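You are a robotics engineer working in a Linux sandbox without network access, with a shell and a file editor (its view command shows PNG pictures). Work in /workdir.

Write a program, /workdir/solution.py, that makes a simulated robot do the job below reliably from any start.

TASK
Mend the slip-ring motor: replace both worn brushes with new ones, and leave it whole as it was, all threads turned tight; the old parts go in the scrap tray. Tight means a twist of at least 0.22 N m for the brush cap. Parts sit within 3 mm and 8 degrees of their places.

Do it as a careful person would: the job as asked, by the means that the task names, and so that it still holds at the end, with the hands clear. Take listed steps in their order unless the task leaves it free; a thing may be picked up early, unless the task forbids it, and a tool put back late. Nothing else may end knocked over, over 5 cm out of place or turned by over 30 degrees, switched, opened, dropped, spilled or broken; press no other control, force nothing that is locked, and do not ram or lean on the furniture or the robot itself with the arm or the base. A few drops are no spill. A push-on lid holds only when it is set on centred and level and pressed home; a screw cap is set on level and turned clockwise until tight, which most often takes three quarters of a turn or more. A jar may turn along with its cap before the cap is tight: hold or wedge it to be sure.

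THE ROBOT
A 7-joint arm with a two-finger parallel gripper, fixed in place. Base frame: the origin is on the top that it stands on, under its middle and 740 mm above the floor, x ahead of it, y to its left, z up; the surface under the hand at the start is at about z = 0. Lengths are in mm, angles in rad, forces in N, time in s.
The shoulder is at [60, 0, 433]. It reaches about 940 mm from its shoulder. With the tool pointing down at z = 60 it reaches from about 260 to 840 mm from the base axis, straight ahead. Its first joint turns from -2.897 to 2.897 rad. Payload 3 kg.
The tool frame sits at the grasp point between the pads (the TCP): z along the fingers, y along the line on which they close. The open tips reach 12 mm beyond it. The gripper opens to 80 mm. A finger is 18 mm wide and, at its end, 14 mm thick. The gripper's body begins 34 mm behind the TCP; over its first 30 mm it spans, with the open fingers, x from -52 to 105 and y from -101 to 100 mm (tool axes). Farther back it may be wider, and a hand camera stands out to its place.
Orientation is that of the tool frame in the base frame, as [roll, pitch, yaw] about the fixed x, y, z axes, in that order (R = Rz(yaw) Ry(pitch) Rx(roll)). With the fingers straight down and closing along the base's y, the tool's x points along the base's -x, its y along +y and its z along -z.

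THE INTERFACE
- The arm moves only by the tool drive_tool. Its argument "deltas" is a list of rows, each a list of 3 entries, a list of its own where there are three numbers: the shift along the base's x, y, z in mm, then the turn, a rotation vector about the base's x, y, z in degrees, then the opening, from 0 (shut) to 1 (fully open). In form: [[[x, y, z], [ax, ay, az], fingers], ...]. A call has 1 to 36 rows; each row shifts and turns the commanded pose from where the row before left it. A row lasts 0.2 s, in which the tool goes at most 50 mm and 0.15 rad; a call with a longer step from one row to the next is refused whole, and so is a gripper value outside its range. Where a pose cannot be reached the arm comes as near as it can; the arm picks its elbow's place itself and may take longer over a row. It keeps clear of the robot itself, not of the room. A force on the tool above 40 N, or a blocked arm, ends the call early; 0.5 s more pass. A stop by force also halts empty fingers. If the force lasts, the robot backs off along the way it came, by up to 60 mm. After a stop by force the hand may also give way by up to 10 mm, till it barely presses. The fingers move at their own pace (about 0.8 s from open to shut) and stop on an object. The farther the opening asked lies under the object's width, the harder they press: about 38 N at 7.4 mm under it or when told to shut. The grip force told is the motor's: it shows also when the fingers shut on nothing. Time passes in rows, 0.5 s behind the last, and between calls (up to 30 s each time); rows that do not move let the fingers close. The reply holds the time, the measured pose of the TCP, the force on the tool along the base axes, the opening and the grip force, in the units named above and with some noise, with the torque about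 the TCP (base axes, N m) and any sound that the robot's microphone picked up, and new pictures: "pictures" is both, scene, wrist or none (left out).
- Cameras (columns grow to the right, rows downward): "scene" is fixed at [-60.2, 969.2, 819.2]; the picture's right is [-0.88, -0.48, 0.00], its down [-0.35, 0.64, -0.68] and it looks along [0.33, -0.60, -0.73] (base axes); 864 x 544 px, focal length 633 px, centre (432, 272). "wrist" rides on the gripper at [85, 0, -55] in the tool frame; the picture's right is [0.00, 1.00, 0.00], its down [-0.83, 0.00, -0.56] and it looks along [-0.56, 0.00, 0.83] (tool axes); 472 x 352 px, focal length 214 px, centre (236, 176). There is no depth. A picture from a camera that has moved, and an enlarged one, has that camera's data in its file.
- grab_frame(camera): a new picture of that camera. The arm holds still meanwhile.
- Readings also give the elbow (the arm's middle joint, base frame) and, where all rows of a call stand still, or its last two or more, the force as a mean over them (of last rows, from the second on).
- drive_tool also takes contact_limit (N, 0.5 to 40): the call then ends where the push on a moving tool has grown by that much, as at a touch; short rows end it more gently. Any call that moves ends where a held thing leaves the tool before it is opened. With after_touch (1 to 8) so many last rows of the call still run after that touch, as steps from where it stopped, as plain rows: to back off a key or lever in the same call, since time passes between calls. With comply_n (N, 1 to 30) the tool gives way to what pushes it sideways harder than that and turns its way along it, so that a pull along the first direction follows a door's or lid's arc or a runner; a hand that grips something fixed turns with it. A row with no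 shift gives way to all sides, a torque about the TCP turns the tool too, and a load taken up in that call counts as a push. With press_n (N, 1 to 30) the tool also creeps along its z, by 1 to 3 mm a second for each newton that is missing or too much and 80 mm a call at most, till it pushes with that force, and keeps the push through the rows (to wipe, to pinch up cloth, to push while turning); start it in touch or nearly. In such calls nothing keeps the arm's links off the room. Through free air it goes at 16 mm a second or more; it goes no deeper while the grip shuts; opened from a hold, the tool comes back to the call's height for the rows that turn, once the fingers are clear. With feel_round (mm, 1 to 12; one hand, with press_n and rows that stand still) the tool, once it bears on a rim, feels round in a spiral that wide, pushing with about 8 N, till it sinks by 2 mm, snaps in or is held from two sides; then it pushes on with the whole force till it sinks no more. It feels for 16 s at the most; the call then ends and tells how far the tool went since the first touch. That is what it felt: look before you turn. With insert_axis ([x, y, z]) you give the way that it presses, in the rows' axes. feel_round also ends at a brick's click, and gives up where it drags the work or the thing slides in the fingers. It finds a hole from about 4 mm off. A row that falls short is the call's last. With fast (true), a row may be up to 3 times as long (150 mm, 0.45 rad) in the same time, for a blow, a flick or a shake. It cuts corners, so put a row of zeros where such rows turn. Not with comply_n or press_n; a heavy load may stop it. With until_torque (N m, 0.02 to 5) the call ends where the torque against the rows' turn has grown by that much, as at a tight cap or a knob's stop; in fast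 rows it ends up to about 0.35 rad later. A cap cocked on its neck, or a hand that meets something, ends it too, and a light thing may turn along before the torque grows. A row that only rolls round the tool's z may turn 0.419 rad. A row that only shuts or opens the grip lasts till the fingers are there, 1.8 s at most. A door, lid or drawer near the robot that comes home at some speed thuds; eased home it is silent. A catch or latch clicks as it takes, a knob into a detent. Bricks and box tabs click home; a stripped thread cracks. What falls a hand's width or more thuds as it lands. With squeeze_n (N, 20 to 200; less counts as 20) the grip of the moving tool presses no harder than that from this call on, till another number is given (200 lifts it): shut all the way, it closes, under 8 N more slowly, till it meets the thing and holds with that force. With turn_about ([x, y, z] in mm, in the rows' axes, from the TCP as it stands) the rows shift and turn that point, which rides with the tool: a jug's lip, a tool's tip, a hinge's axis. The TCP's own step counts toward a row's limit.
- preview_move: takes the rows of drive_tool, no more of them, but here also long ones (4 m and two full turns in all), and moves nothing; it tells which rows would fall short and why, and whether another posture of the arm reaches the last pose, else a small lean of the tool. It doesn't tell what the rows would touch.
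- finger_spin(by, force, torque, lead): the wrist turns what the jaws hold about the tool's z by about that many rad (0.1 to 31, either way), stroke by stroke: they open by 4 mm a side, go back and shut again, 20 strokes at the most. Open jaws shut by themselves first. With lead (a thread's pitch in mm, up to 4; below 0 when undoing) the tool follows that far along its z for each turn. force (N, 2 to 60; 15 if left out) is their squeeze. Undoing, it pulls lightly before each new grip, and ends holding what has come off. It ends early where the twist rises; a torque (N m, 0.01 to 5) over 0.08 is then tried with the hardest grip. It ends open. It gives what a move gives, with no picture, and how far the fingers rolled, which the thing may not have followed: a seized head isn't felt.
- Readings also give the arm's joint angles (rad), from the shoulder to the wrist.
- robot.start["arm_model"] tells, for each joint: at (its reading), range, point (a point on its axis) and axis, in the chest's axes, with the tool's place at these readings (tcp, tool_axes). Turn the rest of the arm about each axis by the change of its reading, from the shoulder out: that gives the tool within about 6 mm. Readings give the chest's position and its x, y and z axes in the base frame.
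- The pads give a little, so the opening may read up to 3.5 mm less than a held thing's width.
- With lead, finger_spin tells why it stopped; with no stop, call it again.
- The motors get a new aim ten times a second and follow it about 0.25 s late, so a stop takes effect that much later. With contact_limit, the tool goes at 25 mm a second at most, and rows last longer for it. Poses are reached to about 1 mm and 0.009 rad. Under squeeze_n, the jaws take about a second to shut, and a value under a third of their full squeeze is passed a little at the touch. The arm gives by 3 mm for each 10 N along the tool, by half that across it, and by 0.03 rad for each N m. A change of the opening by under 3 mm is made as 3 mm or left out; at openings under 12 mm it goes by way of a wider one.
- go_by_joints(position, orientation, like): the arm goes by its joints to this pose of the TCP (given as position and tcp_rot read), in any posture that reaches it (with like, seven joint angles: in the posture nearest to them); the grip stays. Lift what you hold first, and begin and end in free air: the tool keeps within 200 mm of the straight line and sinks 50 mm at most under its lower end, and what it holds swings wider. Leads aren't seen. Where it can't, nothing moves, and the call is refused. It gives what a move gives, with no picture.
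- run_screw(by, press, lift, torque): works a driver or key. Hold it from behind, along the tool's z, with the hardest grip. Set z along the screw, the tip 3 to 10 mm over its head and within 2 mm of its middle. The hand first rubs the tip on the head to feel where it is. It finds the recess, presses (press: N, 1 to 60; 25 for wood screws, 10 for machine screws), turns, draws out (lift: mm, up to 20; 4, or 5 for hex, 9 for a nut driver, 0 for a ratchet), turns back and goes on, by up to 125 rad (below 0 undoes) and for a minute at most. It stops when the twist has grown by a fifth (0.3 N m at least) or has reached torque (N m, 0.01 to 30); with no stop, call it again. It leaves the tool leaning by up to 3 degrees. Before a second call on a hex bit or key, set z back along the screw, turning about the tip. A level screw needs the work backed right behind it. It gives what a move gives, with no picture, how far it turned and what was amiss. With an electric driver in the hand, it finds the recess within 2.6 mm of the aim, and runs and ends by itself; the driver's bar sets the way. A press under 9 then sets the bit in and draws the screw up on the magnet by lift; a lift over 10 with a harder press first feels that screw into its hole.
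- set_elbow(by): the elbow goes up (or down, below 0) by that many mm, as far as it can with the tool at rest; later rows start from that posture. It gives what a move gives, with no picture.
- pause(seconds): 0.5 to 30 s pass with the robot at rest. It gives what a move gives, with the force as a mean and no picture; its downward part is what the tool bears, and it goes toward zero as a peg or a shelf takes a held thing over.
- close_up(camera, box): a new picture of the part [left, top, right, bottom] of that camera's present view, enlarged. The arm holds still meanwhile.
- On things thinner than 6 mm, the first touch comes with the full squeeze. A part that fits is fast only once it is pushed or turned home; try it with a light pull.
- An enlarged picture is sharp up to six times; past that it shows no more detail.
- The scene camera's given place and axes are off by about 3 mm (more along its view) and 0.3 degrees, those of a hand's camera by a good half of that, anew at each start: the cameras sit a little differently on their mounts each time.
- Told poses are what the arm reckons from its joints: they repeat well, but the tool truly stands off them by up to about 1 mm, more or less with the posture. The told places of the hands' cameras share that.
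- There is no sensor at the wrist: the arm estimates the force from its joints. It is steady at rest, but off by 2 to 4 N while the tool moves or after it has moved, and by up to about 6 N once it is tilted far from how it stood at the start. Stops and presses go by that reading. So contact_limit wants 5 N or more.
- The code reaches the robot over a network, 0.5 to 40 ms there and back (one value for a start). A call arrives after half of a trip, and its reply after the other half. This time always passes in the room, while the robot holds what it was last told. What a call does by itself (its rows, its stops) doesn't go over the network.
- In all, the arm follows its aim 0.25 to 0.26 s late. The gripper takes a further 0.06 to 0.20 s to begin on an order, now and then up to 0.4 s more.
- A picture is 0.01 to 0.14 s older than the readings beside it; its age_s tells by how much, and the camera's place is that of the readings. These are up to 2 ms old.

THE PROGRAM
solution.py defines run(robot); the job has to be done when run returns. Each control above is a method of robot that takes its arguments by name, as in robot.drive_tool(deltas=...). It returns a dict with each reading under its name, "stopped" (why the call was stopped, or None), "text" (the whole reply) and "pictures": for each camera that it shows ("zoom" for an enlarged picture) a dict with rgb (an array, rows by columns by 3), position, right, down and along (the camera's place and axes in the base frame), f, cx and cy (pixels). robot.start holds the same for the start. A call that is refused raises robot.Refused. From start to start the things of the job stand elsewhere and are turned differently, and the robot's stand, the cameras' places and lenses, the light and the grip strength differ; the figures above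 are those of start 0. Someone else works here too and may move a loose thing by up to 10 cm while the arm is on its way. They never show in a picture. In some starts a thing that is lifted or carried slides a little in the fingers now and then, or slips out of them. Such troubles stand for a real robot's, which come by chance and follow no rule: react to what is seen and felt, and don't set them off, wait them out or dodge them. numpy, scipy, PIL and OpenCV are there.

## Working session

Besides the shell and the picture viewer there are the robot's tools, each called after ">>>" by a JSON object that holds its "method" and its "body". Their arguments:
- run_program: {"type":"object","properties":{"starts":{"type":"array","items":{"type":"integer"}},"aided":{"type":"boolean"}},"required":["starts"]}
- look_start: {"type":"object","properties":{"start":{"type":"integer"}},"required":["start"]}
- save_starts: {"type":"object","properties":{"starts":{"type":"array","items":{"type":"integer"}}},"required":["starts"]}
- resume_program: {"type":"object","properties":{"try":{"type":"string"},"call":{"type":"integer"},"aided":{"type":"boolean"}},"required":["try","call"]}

Start 0 reads:
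clock: 0.0
position: [309.8, 307.8, 341.9]
tcp_rot: [3.142, 0.0, -3.142]
contact_force: [0.1, 0.1, -0.1]
moment: [-0.01, 0.01, 0.0]
finger_gap: 80.1
grip_force: 0.1
joint angles: [0.846, -0.328, 0.042, 2.674, 0.019, 0.796, 0.874]
elbow: [41.9, -15.0, 758.9]
chest position: [0.1, -0.2, 433.1]
chest axes: [[1.0, 0.0, 0.0], [0.0, 1.0, 0.0], [0.0, 0.0, 1.0]]
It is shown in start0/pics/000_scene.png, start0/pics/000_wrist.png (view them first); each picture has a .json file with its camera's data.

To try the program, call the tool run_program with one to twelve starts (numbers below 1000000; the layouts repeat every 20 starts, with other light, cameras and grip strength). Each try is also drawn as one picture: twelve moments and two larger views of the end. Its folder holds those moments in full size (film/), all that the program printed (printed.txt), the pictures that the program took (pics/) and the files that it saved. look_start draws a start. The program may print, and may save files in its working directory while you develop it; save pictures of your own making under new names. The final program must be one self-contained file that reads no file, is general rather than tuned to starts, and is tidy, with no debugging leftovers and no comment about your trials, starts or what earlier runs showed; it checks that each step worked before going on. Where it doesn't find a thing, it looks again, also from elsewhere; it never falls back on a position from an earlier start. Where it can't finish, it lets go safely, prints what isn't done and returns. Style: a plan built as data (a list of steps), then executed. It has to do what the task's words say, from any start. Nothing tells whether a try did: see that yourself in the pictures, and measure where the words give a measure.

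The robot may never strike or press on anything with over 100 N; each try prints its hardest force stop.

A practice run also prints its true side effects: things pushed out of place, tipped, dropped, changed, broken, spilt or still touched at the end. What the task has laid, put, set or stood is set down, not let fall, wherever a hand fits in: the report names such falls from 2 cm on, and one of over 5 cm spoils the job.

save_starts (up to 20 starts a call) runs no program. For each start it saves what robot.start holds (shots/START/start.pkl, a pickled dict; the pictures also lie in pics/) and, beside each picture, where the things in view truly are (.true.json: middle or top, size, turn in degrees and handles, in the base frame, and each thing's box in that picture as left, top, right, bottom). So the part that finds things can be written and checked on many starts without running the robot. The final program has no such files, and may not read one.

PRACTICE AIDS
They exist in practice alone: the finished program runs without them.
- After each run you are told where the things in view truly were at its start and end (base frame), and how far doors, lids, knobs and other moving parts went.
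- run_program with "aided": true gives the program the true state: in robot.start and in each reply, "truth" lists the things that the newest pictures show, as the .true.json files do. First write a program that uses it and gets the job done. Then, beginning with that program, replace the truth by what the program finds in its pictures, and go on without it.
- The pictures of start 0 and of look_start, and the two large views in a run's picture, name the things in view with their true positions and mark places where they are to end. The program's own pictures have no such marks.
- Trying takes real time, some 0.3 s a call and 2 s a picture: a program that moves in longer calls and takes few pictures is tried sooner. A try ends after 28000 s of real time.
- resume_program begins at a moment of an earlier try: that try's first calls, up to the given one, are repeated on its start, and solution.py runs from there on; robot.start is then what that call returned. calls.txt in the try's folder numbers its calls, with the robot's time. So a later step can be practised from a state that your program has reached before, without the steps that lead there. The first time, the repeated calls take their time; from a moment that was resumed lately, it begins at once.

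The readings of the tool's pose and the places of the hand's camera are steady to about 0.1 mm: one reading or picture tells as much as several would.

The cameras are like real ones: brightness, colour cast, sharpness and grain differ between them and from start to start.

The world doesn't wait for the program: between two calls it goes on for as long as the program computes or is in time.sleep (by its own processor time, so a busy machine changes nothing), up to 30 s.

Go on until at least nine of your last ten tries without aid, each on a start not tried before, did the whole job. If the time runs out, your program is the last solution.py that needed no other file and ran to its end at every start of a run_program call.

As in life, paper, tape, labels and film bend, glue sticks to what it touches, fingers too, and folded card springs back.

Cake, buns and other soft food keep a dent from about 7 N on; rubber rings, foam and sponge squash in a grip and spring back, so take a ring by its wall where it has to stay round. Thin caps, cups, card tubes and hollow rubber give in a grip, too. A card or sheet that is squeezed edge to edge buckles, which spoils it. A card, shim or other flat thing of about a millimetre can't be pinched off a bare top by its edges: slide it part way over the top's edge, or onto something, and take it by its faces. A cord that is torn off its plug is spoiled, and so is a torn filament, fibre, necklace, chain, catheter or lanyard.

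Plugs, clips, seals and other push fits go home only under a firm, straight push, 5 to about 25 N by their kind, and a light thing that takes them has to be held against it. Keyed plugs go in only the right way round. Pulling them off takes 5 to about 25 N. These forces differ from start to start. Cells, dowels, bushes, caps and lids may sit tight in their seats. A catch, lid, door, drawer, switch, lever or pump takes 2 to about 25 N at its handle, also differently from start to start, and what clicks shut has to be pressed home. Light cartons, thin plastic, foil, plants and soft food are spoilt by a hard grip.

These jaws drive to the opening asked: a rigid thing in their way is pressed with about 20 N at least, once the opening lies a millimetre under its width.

```bash
cd /workdir; ls -laR . | head -50; cat start0/pics/*.json; nproc; free -g; python3 -c "import cv2,scipy,numpy;print(cv2.__version__,scipy.__version__,numpy.__version__)"
```

```text
.:
total 16
drwxr-xr-x  4 agent agent 4096 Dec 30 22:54 .
drwxr-xr-x 22 root  root  4096 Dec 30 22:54 ..
drwxr-xr-x  2 agent agent 4096 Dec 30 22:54 pics
drwxr-xr-x  3 agent agent 4096 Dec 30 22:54 start0

./pics:
total 8
drwxr-xr-x 2 agent agent 4096 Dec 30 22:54 .
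drwxr-xr-x 4 agent agent 4096 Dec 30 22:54 ..

./start0:
total 12
drwxr-xr-x 3 agent agent 4096 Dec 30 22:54 .
drwxr-xr-x 4 agent agent 4096 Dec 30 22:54 ..
drwxr-xr-x 2 agent agent 4096 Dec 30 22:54 pics

./start0/pics:
total 860
drwxr-xr-x 2 agent agent   4096 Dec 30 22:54 .
drwxr-xr-x 3 agent agent   4096 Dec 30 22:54 ..
-rw-r--r-- 1 agent agent    196 Jan  1  1970 000_scene.json
-rw-r--r-- 1 agent agent 635257 Jan  1  1970 000_scene.png
-rw-r--r-- 1 agent agent    193 Jan  1  1970 000_wrist.json
-rw-r--r-- 1 agent agent 221769 Jan  1  1970 000_wrist.png
{"position": [-60.2, 969.2, 819.2], "right": [-0.8768, -0.4808, 0.0], "down": [-0.3509, 0.6399, -0.6837], "along": [0.3287, -0.5995, -0.7298], "f": 632.7, "cx": 432.0, "cy": 272.0, "age_s": 0.033}{"position": [223.6, 306.6, 398.0], "right": [-0.0003, 1.0, -0.0013], "down": [0.8276, 0.001, 0.5614], "along": [0.5614, -0.0009, -0.8276], "f": 213.9, "cx": 236.0, "cy": 176.0, "age_s": 0.015}2
               total        used        free      shared  buff/cache   available
Mem:               3           0           3           0           0           3
Swap:              0           0           0
4.12.0 1.16.1 2.3.5
```

View /workdir/start0/pics/000_scene.png

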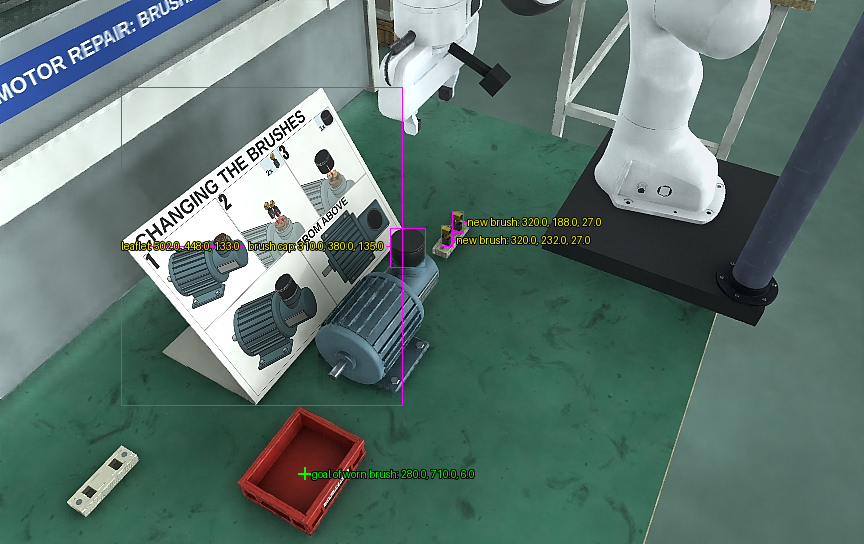

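View /workdir/start0/pics/000_wrist.png

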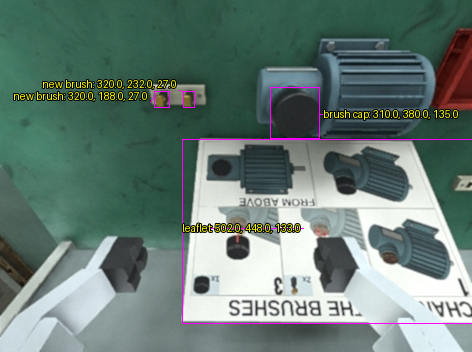

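>>> {"method": "save_starts", "body": {"starts": [0,1,2,3,4,5,6,7,8,9,10,11,12,13,14,15,16,17,18,19]}}

```text
shots/0: start.pkl, pics/000_scene.true.json, pics/000_wrist.true.json
shots/1: start.pkl, pics/000_scene.true.json, pics/000_wrist.true.json
shots/2: start.pkl, pics/000_scene.true.json, pics/000_wrist.true.json
shots/3: start.pkl, pics/000_scene.true.json, pics/000_wrist.true.json
shots/4: start.pkl, pics/000_scene.true.json, pics/000_wrist.true.json
shots/5: start.pkl, pics/000_scene.true.json, pics/000_wrist.true.json
shots/6: start.pkl, pics/000_scene.true.json, pics/000_wrist.true.json
shots/7: start.pkl, pics/000_scene.true.json, pics/000_wrist.true.json
shots/8: start.pkl, pics/000_scene.true.json, pics/000_wrist.true.json
shots/9: start.pkl, pics/000_scene.true.json, pics/000_wrist.true.json
shots/10: start.pkl, pics/000_scene.true.json, pics/000_wrist.true.json
shots/11: start.pkl, pics/000_scene.true.json, pics/000_wrist.true.json
shots/12: start.pkl, pics/000_scene.true.json, pics/000_wrist.true.json
shots/13: start.pkl, pics/000_scene.true.json, pics/000_wrist.true.json
shots/14: start.pkl, pics/000_scene.true.json, pics/000_wrist.true.json
shots/15: start.pkl, pics/000_scene.true.json, pics/000_wrist.true.json
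shots/16: start.pkl, pics/000_scene.true.json, pics/000_wrist.true.json
shots/17: start.pkl, pics/000_scene.true.json, pics/000_wrist.true.json
shots/18: start.pkl, pics/000_scene.true.json, pics/000_wrist.true.json
shots/19: start.pkl, pics/000_scene.true.json, pics/000_wrist.true.json
```

```bash
cd /workdir; ls -R shots | head -40; cat shots/0/pics/*.true.json; python3 -c "
import pickle
d=pickle.load(open('shots/0/start.pkl','rb'))
for k,v in d.items():
    if k!='pictures': print(k,':',v)
    else:
        for c,p in v.items(): print(c,{a:(b if a!='rgb' else b.shape) for a,b in p.items()})
"
```

```text
shots:
0
1
10
11
12
13
14
15
16
17
18
19
2
3
4
5
6
7
8
9

shots/0:
pics
start.pkl

shots/0/pics:
000_scene.json
000_scene.png
000_scene.true.json
000_wrist.json
000_wrist.png
000_wrist.true.json

shots/1:
pics
start.pkl

shots/1/pics:
000_scene.json
{"time_s": 0.0, "things": [{"name": "new brush", "centre": [320.0, 232.0, 27.0], "size": [10.0, 16.0, 46.0], "yaw": -90.0, "tilt": 0, "foot_top_z": [4.0, 50.0], "box": [441, 225, 452, 246]}, {"name": "new brush", "centre": [320.0, 188.0, 27.0], "size": [10.0, 16.0, 46.0], "yaw": -90.0, "tilt": 0, "foot_top_z": [4.0, 50.0], "box": [452, 211, 463, 232]}, {"name": "brush cap", "centre": [310.0, 380.0, 135.0], "size": [54.0, 54.0, 33.0], "yaw": -90.0, "tilt": 0, "foot_top_z": [119.0, 152.0], "box": [390, 228, 425, 267]}, {"name": "scrap tray", "top": [280.0, 710.0, 6.0], "size": [108.0, 88.0], "yaw": -90.0}, {"name": "leaflet", "centre": [502.0, 448.0, 133.0], "size": [420.0, 193.0, 265.0], "yaw": -91.0, "tilt": 0, "foot_top_z": [0.0, 265.0], "box": [121, 87, 402, 405]}]}{"time_s": 0.0, "things": [{"name": "new brush", "centre": [320.0, 232.0, 27.0], "size": [10.0, 16.0, 46.0], "yaw": -90.0, "tilt": 0, "foot_top_z": [4.0, 50.0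], "box": [183, 91, 194, 107]}, {"name": "new brush", "centre": [320.0, 188.0, 27.0], "size": [10.0, 16.0, 46.0], "yaw": -90.0, "tilt": 0, "foot_top_z": [4.0, 50.0], "box": [154, 91, 169, 107]}, {"name": "brush cap", "centre": [310.0, 380.0, 135.0], "size": [54.0, 54.0, 33.0], "yaw": -90.0, "tilt": 0, "foot_top_z": [119.0, 152.0], "box": [270, 87, 319, 138]}, {"name": "scrap tray", "top": [280.0, 710.0, 6.0], "size": [108.0, 88.0], "yaw": -90.0}, {"name": "leaflet", "centre": [502.0, 448.0, 133.0], "size": [420.0, 193.0, 265.0], "yaw": -91.0, "tilt": 0, "foot_top_z": [0.0, 265.0], "box": [182, 139, 472, 323]}]}stopped : None
text : clock: 0.0
position: [309.8, 307.8, 341.9]
tcp_rot: [3.142, 0.0, -3.142]
contact_force: [0.1, 0.1, -0.1]
moment: [-0.01, 0.01, 0.0]
finger_gap: 80.1
grip_force: 0.1
joint angles: [0.846, -0.328, 0.042, 2.674, 0.019, 0.796, 0.874]
elbow: [41.9, -15.0, 758.9]
chest position: [0.1, -0.2, 433.1]
chest axes: [[1.0, 0.0, 0.0], [0.0, 1.0, 0.0], [0.0, 0.0, 1.0]]
clock : 0.0
position : [309.8, 307.8, 341.9]
tcp_rot : [3.142, 0.0, -3.142]
contact_force : [0.1, 0.1, -0.1]
moment : [-0.01, 0.01, 0.0]
finger_gap : 80.1
grip_force : 0.1
joint angles : [0.846, -0.328, 0.042, 2.674, 0.019, 0.796, 0.874]
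elbow : [41.9, -15.0, 758.9]
chest position : [0.1, -0.2, 433.1]
chest axes : [[1.0, 0.0, 0.0], [0.0, 1.0, 0.0], [0.0, 0.0, 1.0]]
scene {'position': array([-60.2, 969.2, 819.2]), 'right': array([-0.8768, -0.4808,  0.    ]), 'down': array([-0.3509,  0.6399, -0.6837]), 'along': array([ 0.3287, -0.5995, -0.7298]), 'f': 632.7, 'cx': 432.0, 'cy': 272.0, 'age_s': 0.033, 'rgb': (544, 864, 3)}
wrist {'position': array([223.6, 306.6, 398. ]), 'right': array([-3.0e-04,  1.0e+00, -1.3e-03]), 'down': array([0.8276, 0.001 , 0.5614]), 'along': array([ 0.5614, -0.0009, -0.8276]), 'f': 213.9, 'cx': 236.0, 'cy': 176.0, 'age_s': 0.015, 'rgb': (352, 472, 3)}
arm_model : {'at': [0.84736, -0.32812, 0.04276, 2.6735, 0.01972, 0.79639, 0.87371], 'range': [[-2.86234, 2.86234], [-1.72788, 1.72788], [-2.86234, 2.86234], [0.10472, 3.03687], [-2.86234, 2.86234], [-0.57596, 3.12414], [-3.64774, 2.07694]], 'point': [[60.0, 0.0, 0.0], [60.0, 0.0, 0.0], [-7.4, -76.3, 299.2], [41.6, -15.5, 325.7], [253.4, 240.2, 116.0], [253.4, 240.2, 116.0], [309.9, 307.7, 9.0]], 'axis': [[0.0, 0.0, 1.0], [-0.7495, 0.662, 0.0], [-0.2133, -0.2415, 0.9467], [-0.7756, 0.6311, -0.0138], [0.4584, 0.5481, -0.6996], [-0.7668, 0.6419, 0.0004], [-0.0007, -0.0002, -1.0]], 'slides': [False, False, False, False, False, False, False], 'tcp': [309.8, 307.7, -91.0], 'tool_axes': [[-1.0, -0.0002, 0.0007], [-0.0002, 1.0, -0.0002], [-0.0007, -0.0002, -1.0]]}
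```

```bash
cd /workdir; python3 -c "
import pickle,json
import numpy as np
from PIL import Image
for s in range(20):
    d=pickle.load(open(f'shots/{s}/start.pkl','rb'))
    print('==',s,d['position'],d['tcp_rot'],d['joint angles'], d['chest position'])
    p=d['pictures']['scene']; print('  cam',p['position'],p['along'],p['f'], d['pictures']['wrist']['f'])
    seen={}
    for c in ('scene','wrist'):
        t=json.load(open(f'shots/{s}/pics/000_{c}.true.json'))
        for th in t['things']:
            key=(th['name'],tuple(th.get('centre',th.get('top'))))
            seen.setdefault(key,[th['size'],th['yaw'],''])[2]+=c[0]
    for k,v in seen.items(): print('   ',k,v)
for g in range(5):
    im=Image.new('RGB',(864*2,544*2))
    for i in range(4):
        s=g*4+i
        d=pickle.load(open(f'shots/{s}/start.pkl','rb'))
        im.paste(Image.fromarray(d['pictures']['scene']['rgb']),((i%2)*864,(i//2)*544))
    im.save(f'pics/m{g}.png')
im=Image.new('RGB',(472*4,352*5))
for s in range(20):
    d=pickle.load(open(f'shots/{s}/start.pkl','rb'))
    im.paste(Image.fromarray(d['pictures']['wrist']['rgb']),((s%4)*472,(s//4)*352))
im.save('pics/mw.png')
"
```

```text
== 0 [309.8, 307.8, 341.9] [3.142, 0.0, -3.142] [0.846, -0.328, 0.042, 2.674, 0.019, 0.796, 0.874] [0.1, -0.2, 433.1]
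  cam [-60.2 969.2 819.2] [ 0.3287 -0.5995 -0.7298] 632.7 213.9
    ('new brush', (320.0, 232.0, 27.0)) [[10.0, 16.0, 46.0], -90.0, 'sw']
    ('new brush', (320.0, 188.0, 27.0)) [[10.0, 16.0, 46.0], -90.0, 'sw']
    ('brush cap', (310.0, 380.0, 135.0)) [[54.0, 54.0, 33.0], -90.0, 'sw']
    ('scrap tray', (280.0, 710.0, 6.0)) [[108.0, 88.0], -90.0, 'sw']
    ('leaflet', (502.0, 448.0, 133.0)) [[420.0, 193.0, 265.0], -91.0, 'sw']
== 1 [139.3, 478.1, 355.4] [3.141, 0.0, 3.138] [1.332, -0.089, 0.075, 2.384, 0.009, 0.846, 1.403] [-0.0, 0.1, 433.0]
  cam [243.3 980.7 894.3] [ 0.1014 -0.5264 -0.8442] 611.4 213.9
    ('new brush', (370.0, 282.0, 27.0)) [[10.0, 16.0, 46.0], -90.0, 'sw']
    ('new brush', (370.0, 238.0, 27.0)) [[10.0, 16.0, 46.0], -90.0, 'sw']
    ('brush cap', (360.0, 430.0, 135.0)) [[54.0, 54.0, 33.0], -90.0, 'sw']
    ('scrap tray', (330.0, 760.0, 6.0)) [[108.0, 88.0], -90.0, 'sw']
== 2 [72.0, 416.6, 394.4] [-3.141, -0.002, 3.142] [1.216, -0.37, 0.316, 2.541, 0.14, 0.958, 1.433] [-0.1, -0.1, 433.1]
  cam [  23.7 1042.7  751.4] [ 0.3633 -0.6521 -0.6654] 609.2 213.9
    ('new brush', (370.0, 232.0, 27.0)) [[10.0, 16.0, 46.0], -90.0, 'sw']
    ('new brush', (370.0, 188.0, 27.0)) [[10.0, 16.0, 46.0], -90.0, 'sw']
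    ('brush cap', (360.0, 380.0, 135.0)) [[54.0, 54.0, 33.0], -90.0, 'sw']
    ('scrap tray', (330.0, 710.0, 6.0)) [[108.0, 88.0], -90.0, 'sw']
== 3 [134.7, 514.2, 395.8] [3.14, 0.001, -3.139] [1.379, -0.045, 0.049, 2.22, 0.0, 0.965, 1.426] [-0.0, 0.0, 432.8]
  cam [ 31.  900.4 835.4] [ 0.2769 -0.5843 -0.7628] 615.8 213.9
    ('new brush', (370.0, 182.0, 27.0)) [[10.0, 16.0, 46.0], -90.0, 'sw']
    ('new brush', (370.0, 138.0, 27.0)) [[10.0, 16.0, 46.0], -90.0, 'sw']
    ('brush cap', (360.0, 330.0, 135.0)) [[54.0, 54.0, 33.0], -90.0, 'sw']
    ('scrap tray', (330.0, 660.0, 6.0)) [[108.0, 88.0], -90.0, 'sw']
== 4 [226.8, 464.2, 356.6] [3.142, 0.0, 3.142] [1.182, -0.066, 0.044, 2.354, 0.003, 0.853, 1.223] [0.1, 0.1, 433.0]
  cam [ -63.  1153.   695.8] [ 0.3074 -0.7073 -0.6365] 682.7 213.9
    ('new brush', (270.0, 282.0, 27.0)) [[10.0, 16.0, 46.0], -90.0, 'sw']
    ('new brush', (270.0, 238.0, 27.0)) [[10.0, 16.0, 46.0], -90.0, 'sw']
    ('brush cap', (260.0, 430.0, 135.0)) [[54.0, 54.0, 33.0], -90.0, 'sw']
    ('scrap tray', (230.0, 760.0, 6.0)) [[108.0, 88.0], -90.0, 'sw']
    ('leaflet', (453.0, 565.0, 133.0)) [[420.0, 193.0, 265.0], -95.0, 'sw']
== 5 [458.7, -2.5, 347.5] [3.142, 0.0, -3.142] [-0.005, -0.332, -0.002, 2.66, 0.0, 0.813, -0.005] [-0.0, 0.1, 432.9]
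  cam [ 17.9 803.8 868.3] [ 0.294  -0.5678 -0.7689] 572.9 213.9
    ('new brush', (370.0, 132.0, 27.0)) [[10.0, 16.0, 46.0], -90.0, 'sw']
    ('new brush', (370.0, 88.0, 27.0)) [[10.0, 16.0, 46.0], -90.0, 'sw']
    ('brush cap', (360.0, 280.0, 135.0)) [[54.0, 54.0, 33.0], -90.0, 'sw']
    ('scrap tray', (330.0, 610.0, 6.0)) [[108.0, 88.0], -90.0, 'sw']
    ('leaflet', (614.0, 256.0, 133.0)) [[420.0, 193.0, 265.0], -84.0, 'sw']
== 6 [424.9, 135.8, 332.4] [-3.141, 0.0, -3.141] [0.323, -0.332, 0.033, 2.705, 0.017, 0.768, 0.344] [-0.0, -0.1, 433.0]
  cam [-381.5 1020.5  941.2] [ 0.5488 -0.5645 -0.6166] 747.3 213.9
    ('new brush', (370.0, 132.0, 27.0)) [[10.0, 16.0, 46.0], -90.0, 'sw']
    ('new brush', (370.0, 88.0, 27.0)) [[10.0, 16.0, 46.0], -90.0, 'sw']
    ('brush cap', (360.0, 280.0, 135.0)) [[54.0, 54.0, 33.0], -90.0, 'sw']
    ('scrap tray', (330.0, 610.0, 6.0)) [[108.0, 88.0], -90.0, 'sw']
    ('leaflet', (615.0, 241.0, 133.0)) [[420.0, 193.0, 265.0], -85.0, 'sw']
== 7 [393.4, 180.4, 375.4] [-3.141, 0.0, -3.141] [0.447, -0.449, 0.049, 2.681, 0.028, 0.908, 0.475] [-0.1, -0.0, 433.0]
  cam [-157.8  910.7  846.8] [ 0.3964 -0.5381 -0.7439] 570.1 213.9
    ('new brush', (270.0, 282.0, 27.0)) [[10.0, 16.0, 46.0], -90.0, 'sw']
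    ('new brush', (270.0, 238.0, 27.0)) [[10.0, 16.0, 46.0], -90.0, 'sw']
    ('brush cap', (260.0, 430.0, 135.0)) [[54.0, 54.0, 33.0], -90.0, 'sw']
    ('scrap tray', (230.0, 760.0, 6.0)) [[108.0, 88.0], -90.0, 'sw']
    ('leaflet', (528.0, 444.0, 133.0)) [[420.0, 193.0, 265.0], -84.0, 'sw']
== 8 [466.1, 132.2, 424.4] [-3.14, 0.0, -3.136] [0.283, -0.354, 0.031, 2.464, 0.01, 1.033, 0.3] [-0.0, 0.0, 433.1]
  cam [ 212.5 1071.6  873.8] [ 0.0928 -0.6517 -0.7528] 491.4 213.9
    ('new brush', (320.0, 282.0, 27.0)) [[10.0, 16.0, 46.0], -90.0, 'sw']
    ('new brush', (320.0, 238.0, 27.0)) [[10.0, 16.0, 46.0], -90.0, 'sw']
    ('brush cap', (310.0, 430.0, 135.0)) [[54.0, 54.0, 33.0], -90.0, 'sw']
    ('scrap tray', (280.0, 760.0, 6.0)) [[108.0, 88.0], -90.0, 'sw']
== 9 [458.1, 294.0, 383.0] [-3.142, 0.0, 3.14] [0.579, -0.099, 0.056, 2.316, 0.007, 0.925, 0.632] [-0.1, 0.0, 433.1]
  cam [-237.4 -462.2  932.2] [ 0.6407  0.4251 -0.6393] 747.3 213.9
    ('new brush', (426.0, -98.0, 27.0)) [[10.0, 16.0, 46.0], -135.0, 'sw']
    ('new brush', (395.0, -129.0, 27.0)) [[10.0, 16.0, 46.0], -135.0, 'sw']
    ('brush cap', (523.0, 14.0, 135.0)) [[54.0, 54.0, 33.0], -135.0, 'sw']
    ('scrap tray', (735.0, 269.0, 6.0)) [[108.0, 88.0], -135.0, 'sw']
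== 10 [481.9, 63.6, 396.0] [-3.141, 0.0, 3.14] [0.108, -0.323, 0.04, 2.512, 0.016, 0.953, 0.138] [-0.1, 0.0, 433.0]
  cam [-339.3 1307.9  836.2] [ 0.475  -0.7137 -0.5148] 747.3 213.9
    ('new brush', (320.0, 232.0, 27.0)) [[10.0, 16.0, 46.0], -90.0, 'sw']
    ('new brush', (320.0, 188.0, 27.0)) [[10.0, 16.0, 46.0], -90.0, 'sw']
    ('brush cap', (310.0, 380.0, 135.0)) [[54.0, 54.0, 33.0], -90.0, 'sw']
    ('scrap tray', (280.0, 710.0, 6.0)) [[108.0, 88.0], -90.0, 'sw']
== 11 [433.4, -26.1, 427.7] [-3.142, 0.0, -3.141] [-0.049, -0.534, -0.021, 2.606, -0.012, 1.07, -0.059] [0.0, -0.1, 433.1]
  cam [ 29.5 750.  931.2] [ 0.3407 -0.5046 -0.7933] 527.1 213.9
    ('new brush', (370.0, 132.0, 27.0)) [[10.0, 16.0, 46.0], -90.0, 'sw']
    ('new brush', (370.0, 88.0, 27.0)) [[10.0, 16.0, 46.0], -90.0, 'sw']
    ('brush cap', (360.0, 280.0, 135.0)) [[54.0, 54.0, 33.0], -90.0, 'sw']
    ('scrap tray', (330.0, 610.0, 6.0)) [[108.0, 88.0], -90.0, 'sw']
== 12 [277.7, 304.8, 378.4] [-3.142, 0.0, -3.142] [0.932, -0.468, 0.021, 2.69, 0.012, 0.922, 0.942] [0.0, -0.0, 433.2]
  cam [ 19.9 987.4 720.1] [ 0.2744 -0.6929 -0.6668] 661.9 213.9
    ('new brush', (320.0, 132.0, 27.0)) [[10.0, 16.0, 46.0], -90.0, 'sw']
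    ('new brush', (320.0, 88.0, 27.0)) [[10.0, 16.0, 46.0], -90.0, 'sw']
    ('brush cap', (310.0, 280.0, 135.0)) [[54.0, 54.0, 33.0], -90.0, 'sw']
    ('scrap tray', (280.0, 610.0, 6.0)) [[108.0, 88.0], -90.0, 'sw']
    ('leaflet', (515.0, 372.0, 133.0)) [[420.0, 193.0, 265.0], -100.0, 'sw']
== 13 [369.5, -314.2, 371.7] [-3.141, 0.0, 3.14] [-0.763, -0.243, -0.03, 2.503, -0.009, 0.881, -0.785] [0.1, 0.0, 433.0]
  cam [ 937.9 -607.6  795.3] [-0.4413  0.5559 -0.7044] 692.8 213.9
    ('new brush', (699.0, -176.0, 27.0)) [[10.0, 16.0, 46.0], -45.0, 'sw']
    ('new brush', (730.0, -207.0, 27.0)) [[10.0, 16.0, 46.0], -45.0, 'sw']
    ('brush cap', (587.0, -78.0, 135.0)) [[54.0, 54.0, 33.0], -45.0, 'sw']
    ('scrap tray', (332.0, 134.0, 6.0)) [[108.0, 88.0], -45.0, 'sw']
== 14 [453.2, 328.5, 345.7] [3.141, 0.0, 3.141] [0.688, 0.005, 0.009, 2.299, 0.0, 0.836, 0.696] [0.1, 0.3, 433.0]
  cam [-198.9  998.6 1141.5] [ 0.3812 -0.501  -0.777 ] 747.3 213.9
    ('new brush', (370.0, 182.0, 27.0)) [[10.0, 16.0, 46.0], -90.0, 'sw']
    ('new brush', (370.0, 138.0, 27.0)) [[10.0, 16.0, 46.0], -90.0, 'sw']
    ('brush cap', (360.0, 330.0, 135.0)) [[54.0, 54.0, 33.0], -90.0, 'sw']
    ('scrap tray', (330.0, 660.0, 6.0)) [[108.0, 88.0], -90.0, 'sw']
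    ('leaflet', (627.0, 273.0, 133.0)) [[420.0, 193.0, 265.0], -81.0, 'sw']
== 15 [136.1, 370.4, 329.7] [-3.141, 0.0, 3.141] [1.344, -0.361, 0.026, 2.742, 0.012, 0.761, 1.358] [0.1, 0.1, 433.0]
  cam [-314.7 1493.1 1181. ] [ 0.3612 -0.7011 -0.6148] 747.3 213.9
    ('new brush', (370.0, 132.0, 27.0)) [[10.0, 16.0, 46.0], -90.0, 'sw']
    ('new brush', (370.0, 88.0, 27.0)) [[10.0, 16.0, 46.0], -90.0, 'sw']
    ('brush cap', (360.0, 280.0, 135.0)) [[54.0, 54.0, 33.0], -90.0, 'sw']
    ('scrap tray', (330.0, 610.0, 6.0)) [[108.0, 88.0], -90.0, 'sw']
    ('scrap tray', (330.0, 610.0, 20.0)) [[120.0, 100.0, 40.0], -90.0, 'sw']
== 16 [98.3, -470.4, 350.6] [3.14, 0.0, 3.14] [-1.48, -0.115, -0.01, 2.428, -0.002, 0.831, -1.489] [0.0, -0.0, 433.0]
  cam [862.6  22.  891.1] [-0.5664 -0.2267 -0.7923] 557.6 213.9
    ('new brush', (182.0, -270.0, 27.0)) [[10.0, 16.0, 46.0], 180.0, 'sw']
    ('new brush', (138.0, -270.0, 27.0)) [[10.0, 16.0, 46.0], 180.0, 'sw']
    ('brush cap', (330.0, -260.0, 135.0)) [[54.0, 54.0, 33.0], 180.0, 'sw']
    ('scrap tray', (660.0, -230.0, 6.0)) [[108.0, 88.0], 180.0, 'sw']
    ('leaflet', (228.0, -453.0, 133.0)) [[420.0, 193.0, 265.0], 176.0, 'sw']
== 17 [438.6, 208.4, 403.1] [-3.142, 0.0, 3.141] [0.469, -0.316, 0.031, 2.487, 0.012, 0.97, 0.492] [-0.3, -0.1, 433.0]
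  cam [132.6 841.6 910.2] [ 0.1824 -0.5465 -0.8174] 636.5 213.9
    ('new brush', (370.0, 132.0, 27.0)) [[10.0, 16.0, 46.0], -90.0, 'sw']
    ('new brush', (370.0, 88.0, 27.0)) [[10.0, 16.0, 46.0], -90.0, 'sw']
    ('brush cap', (360.0, 280.0, 135.0)) [[54.0, 54.0, 33.0], -90.0, 'sw']
    ('scrap tray', (330.0, 610.0, 6.0)) [[108.0, 88.0], -90.0, 'sw']
    ('leaflet', (643.0, 229.0, 133.0)) [[420.0, 193.0, 265.0], -92.0, 'sw']
== 18 [395.2, -273.8, 431.1] [3.141, 0.002, 3.14] [-0.028, -0.424, -0.611, 2.431, -0.271, 1.079, -0.464] [-0.1, -0.1, 433.0]
  cam [852.8 191.  671.5] [-0.6326 -0.5006 -0.5909] 697.5 213.9
    ('new brush', (82.0, -320.0, 27.0)) [[10.0, 16.0, 46.0], 180.0, 'sw']
    ('new brush', (38.0, -320.0, 27.0)) [[10.0, 16.0, 46.0], 180.0, 'sw']
    ('brush cap', (230.0, -310.0, 135.0)) [[54.0, 54.0, 33.0], 180.0, 'sw']
    ('scrap tray', (560.0, -280.0, 6.0)) [[108.0, 88.0], 180.0, 'sw']
    ('leaflet', (292.0, -543.0, 133.0)) [[420.0, 193.0, 265.0], -179.0, 'sw']
== 19 [437.5, -250.3, 424.3] [-3.14, 0.002, 3.14] [0.075, -0.342, -0.623, 2.386, -0.229, 1.047, -0.403] [0.0, 0.1, 433.1]
  cam [875.6 325.2 630.1] [-0.5969 -0.5874 -0.5465] 697.1 213.9
    ('new brush', (182.0, -270.0, 27.0)) [[10.0, 16.0, 46.0], 180.0, 'sw']
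    ('new brush', (138.0, -270.0, 27.0)) [[10.0, 16.0, 46.0], 180.0, 'sw']
    ('brush cap', (330.0, -260.0, 135.0)) [[54.0, 54.0, 33.0], 180.0, 'sw']
    ('scrap tray', (660.0, -230.0, 6.0)) [[108.0, 88.0], 180.0, 'sw']
    ('leaflet', (443.0, -498.0, 133.0)) [[420.0, 193.0, 265.0], -162.0, 'sw']
```

View /workdir/pics/m0.png

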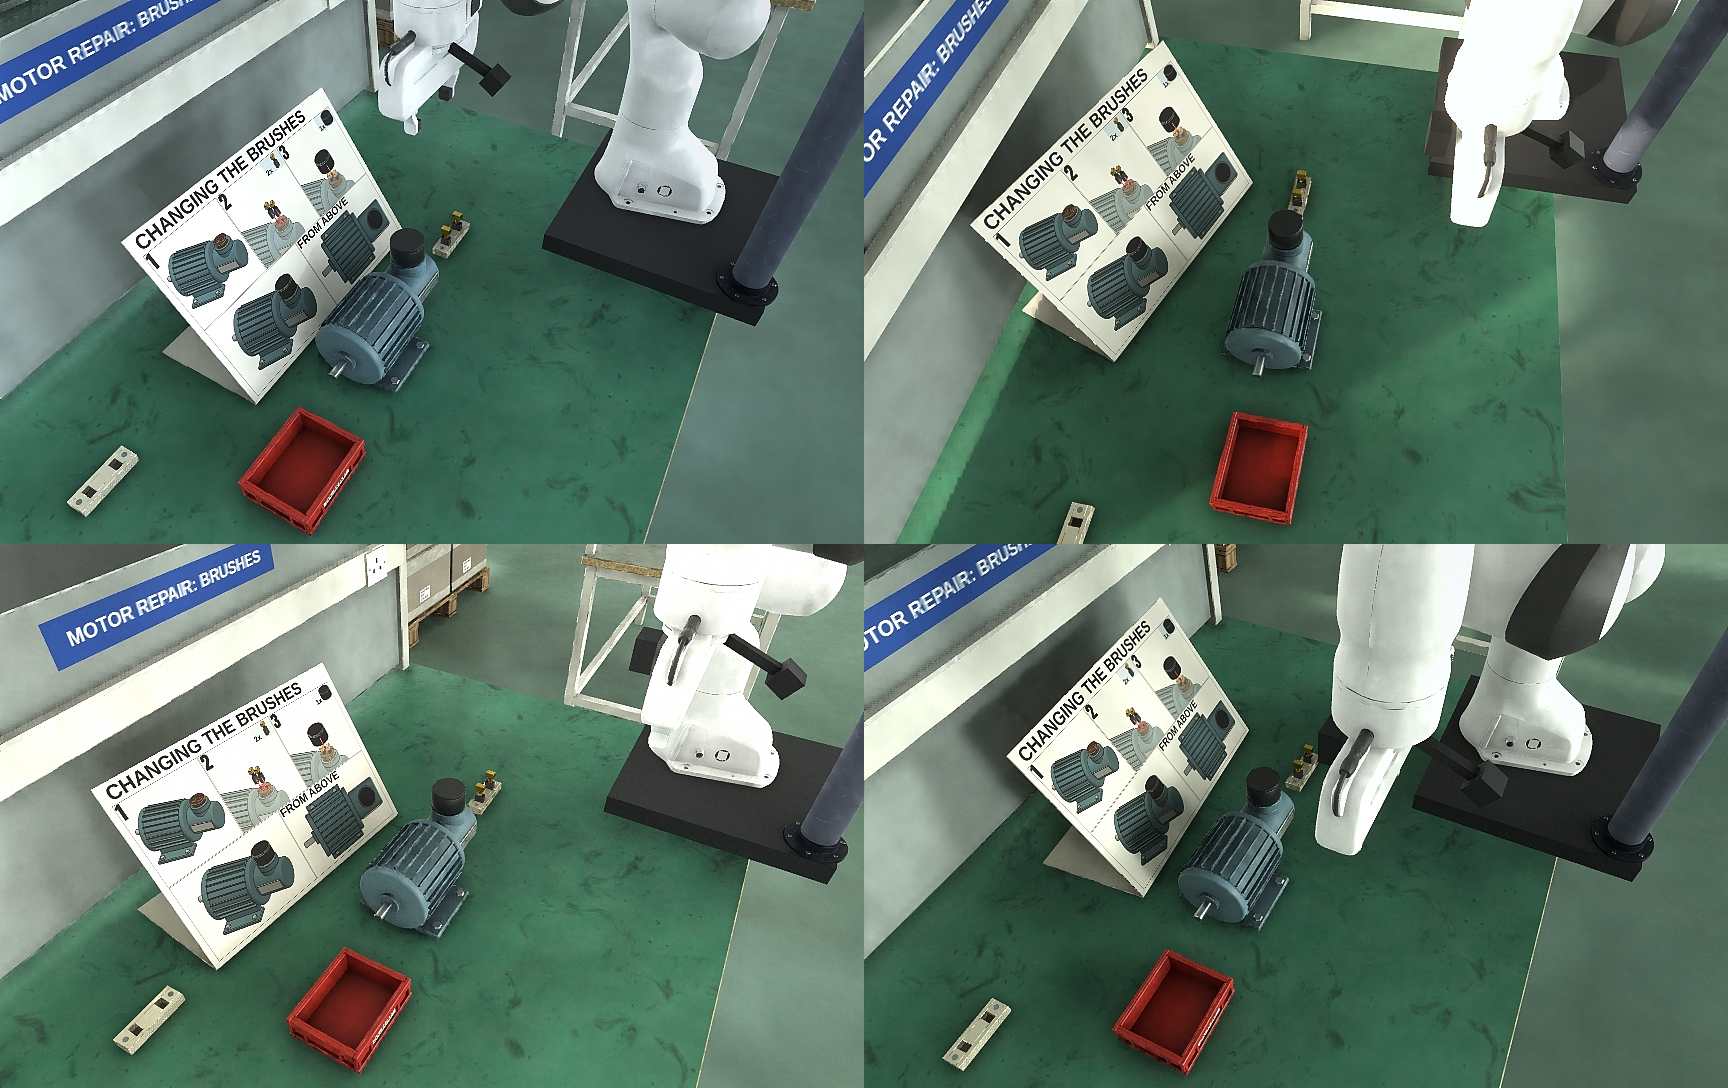

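View /workdir/pics/mw.png

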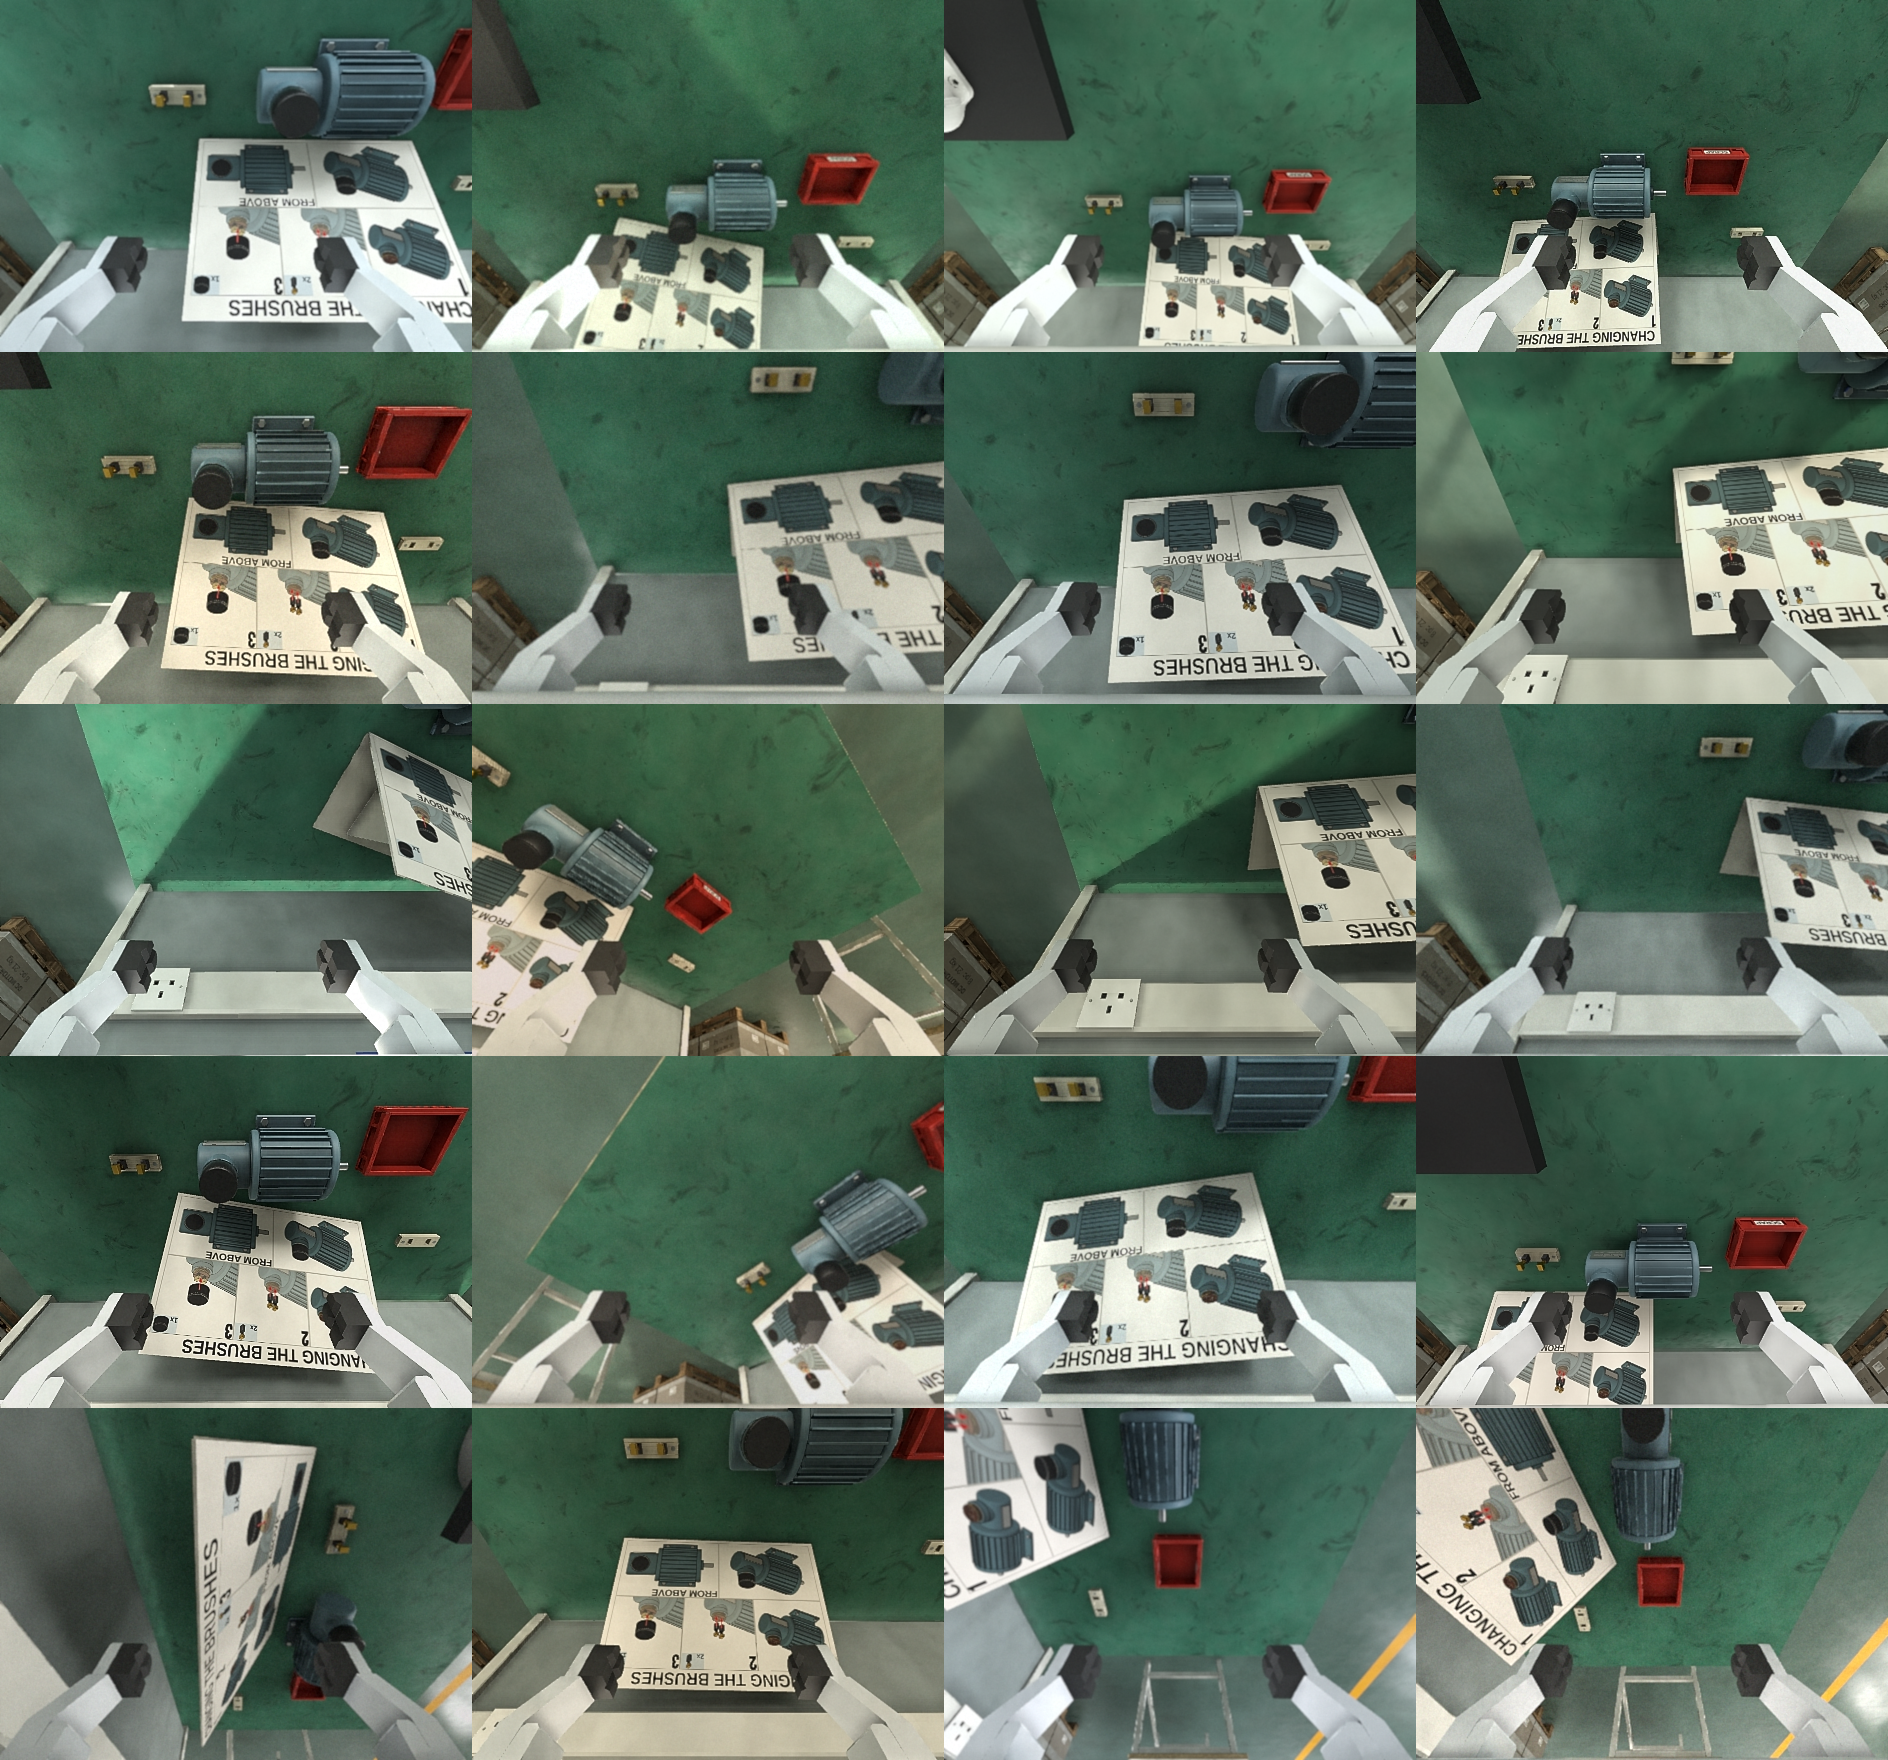

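```bash
cd /workdir; python3 -c "
import pickle,json
import numpy as np
from PIL import Image
im=Image.new('RGB',(864*2,544*3))
for i,s in enumerate([9,13,15,16,18,19]):
    d=pickle.load(open(f'shots/{s}/start.pkl','rb'))
    im.paste(Image.fromarray(d['pictures']['scene']['rgb']),((i%2)*864,(i//2)*544))
im.save(f'pics/mx.png')
"
```

```text
(no output)
```

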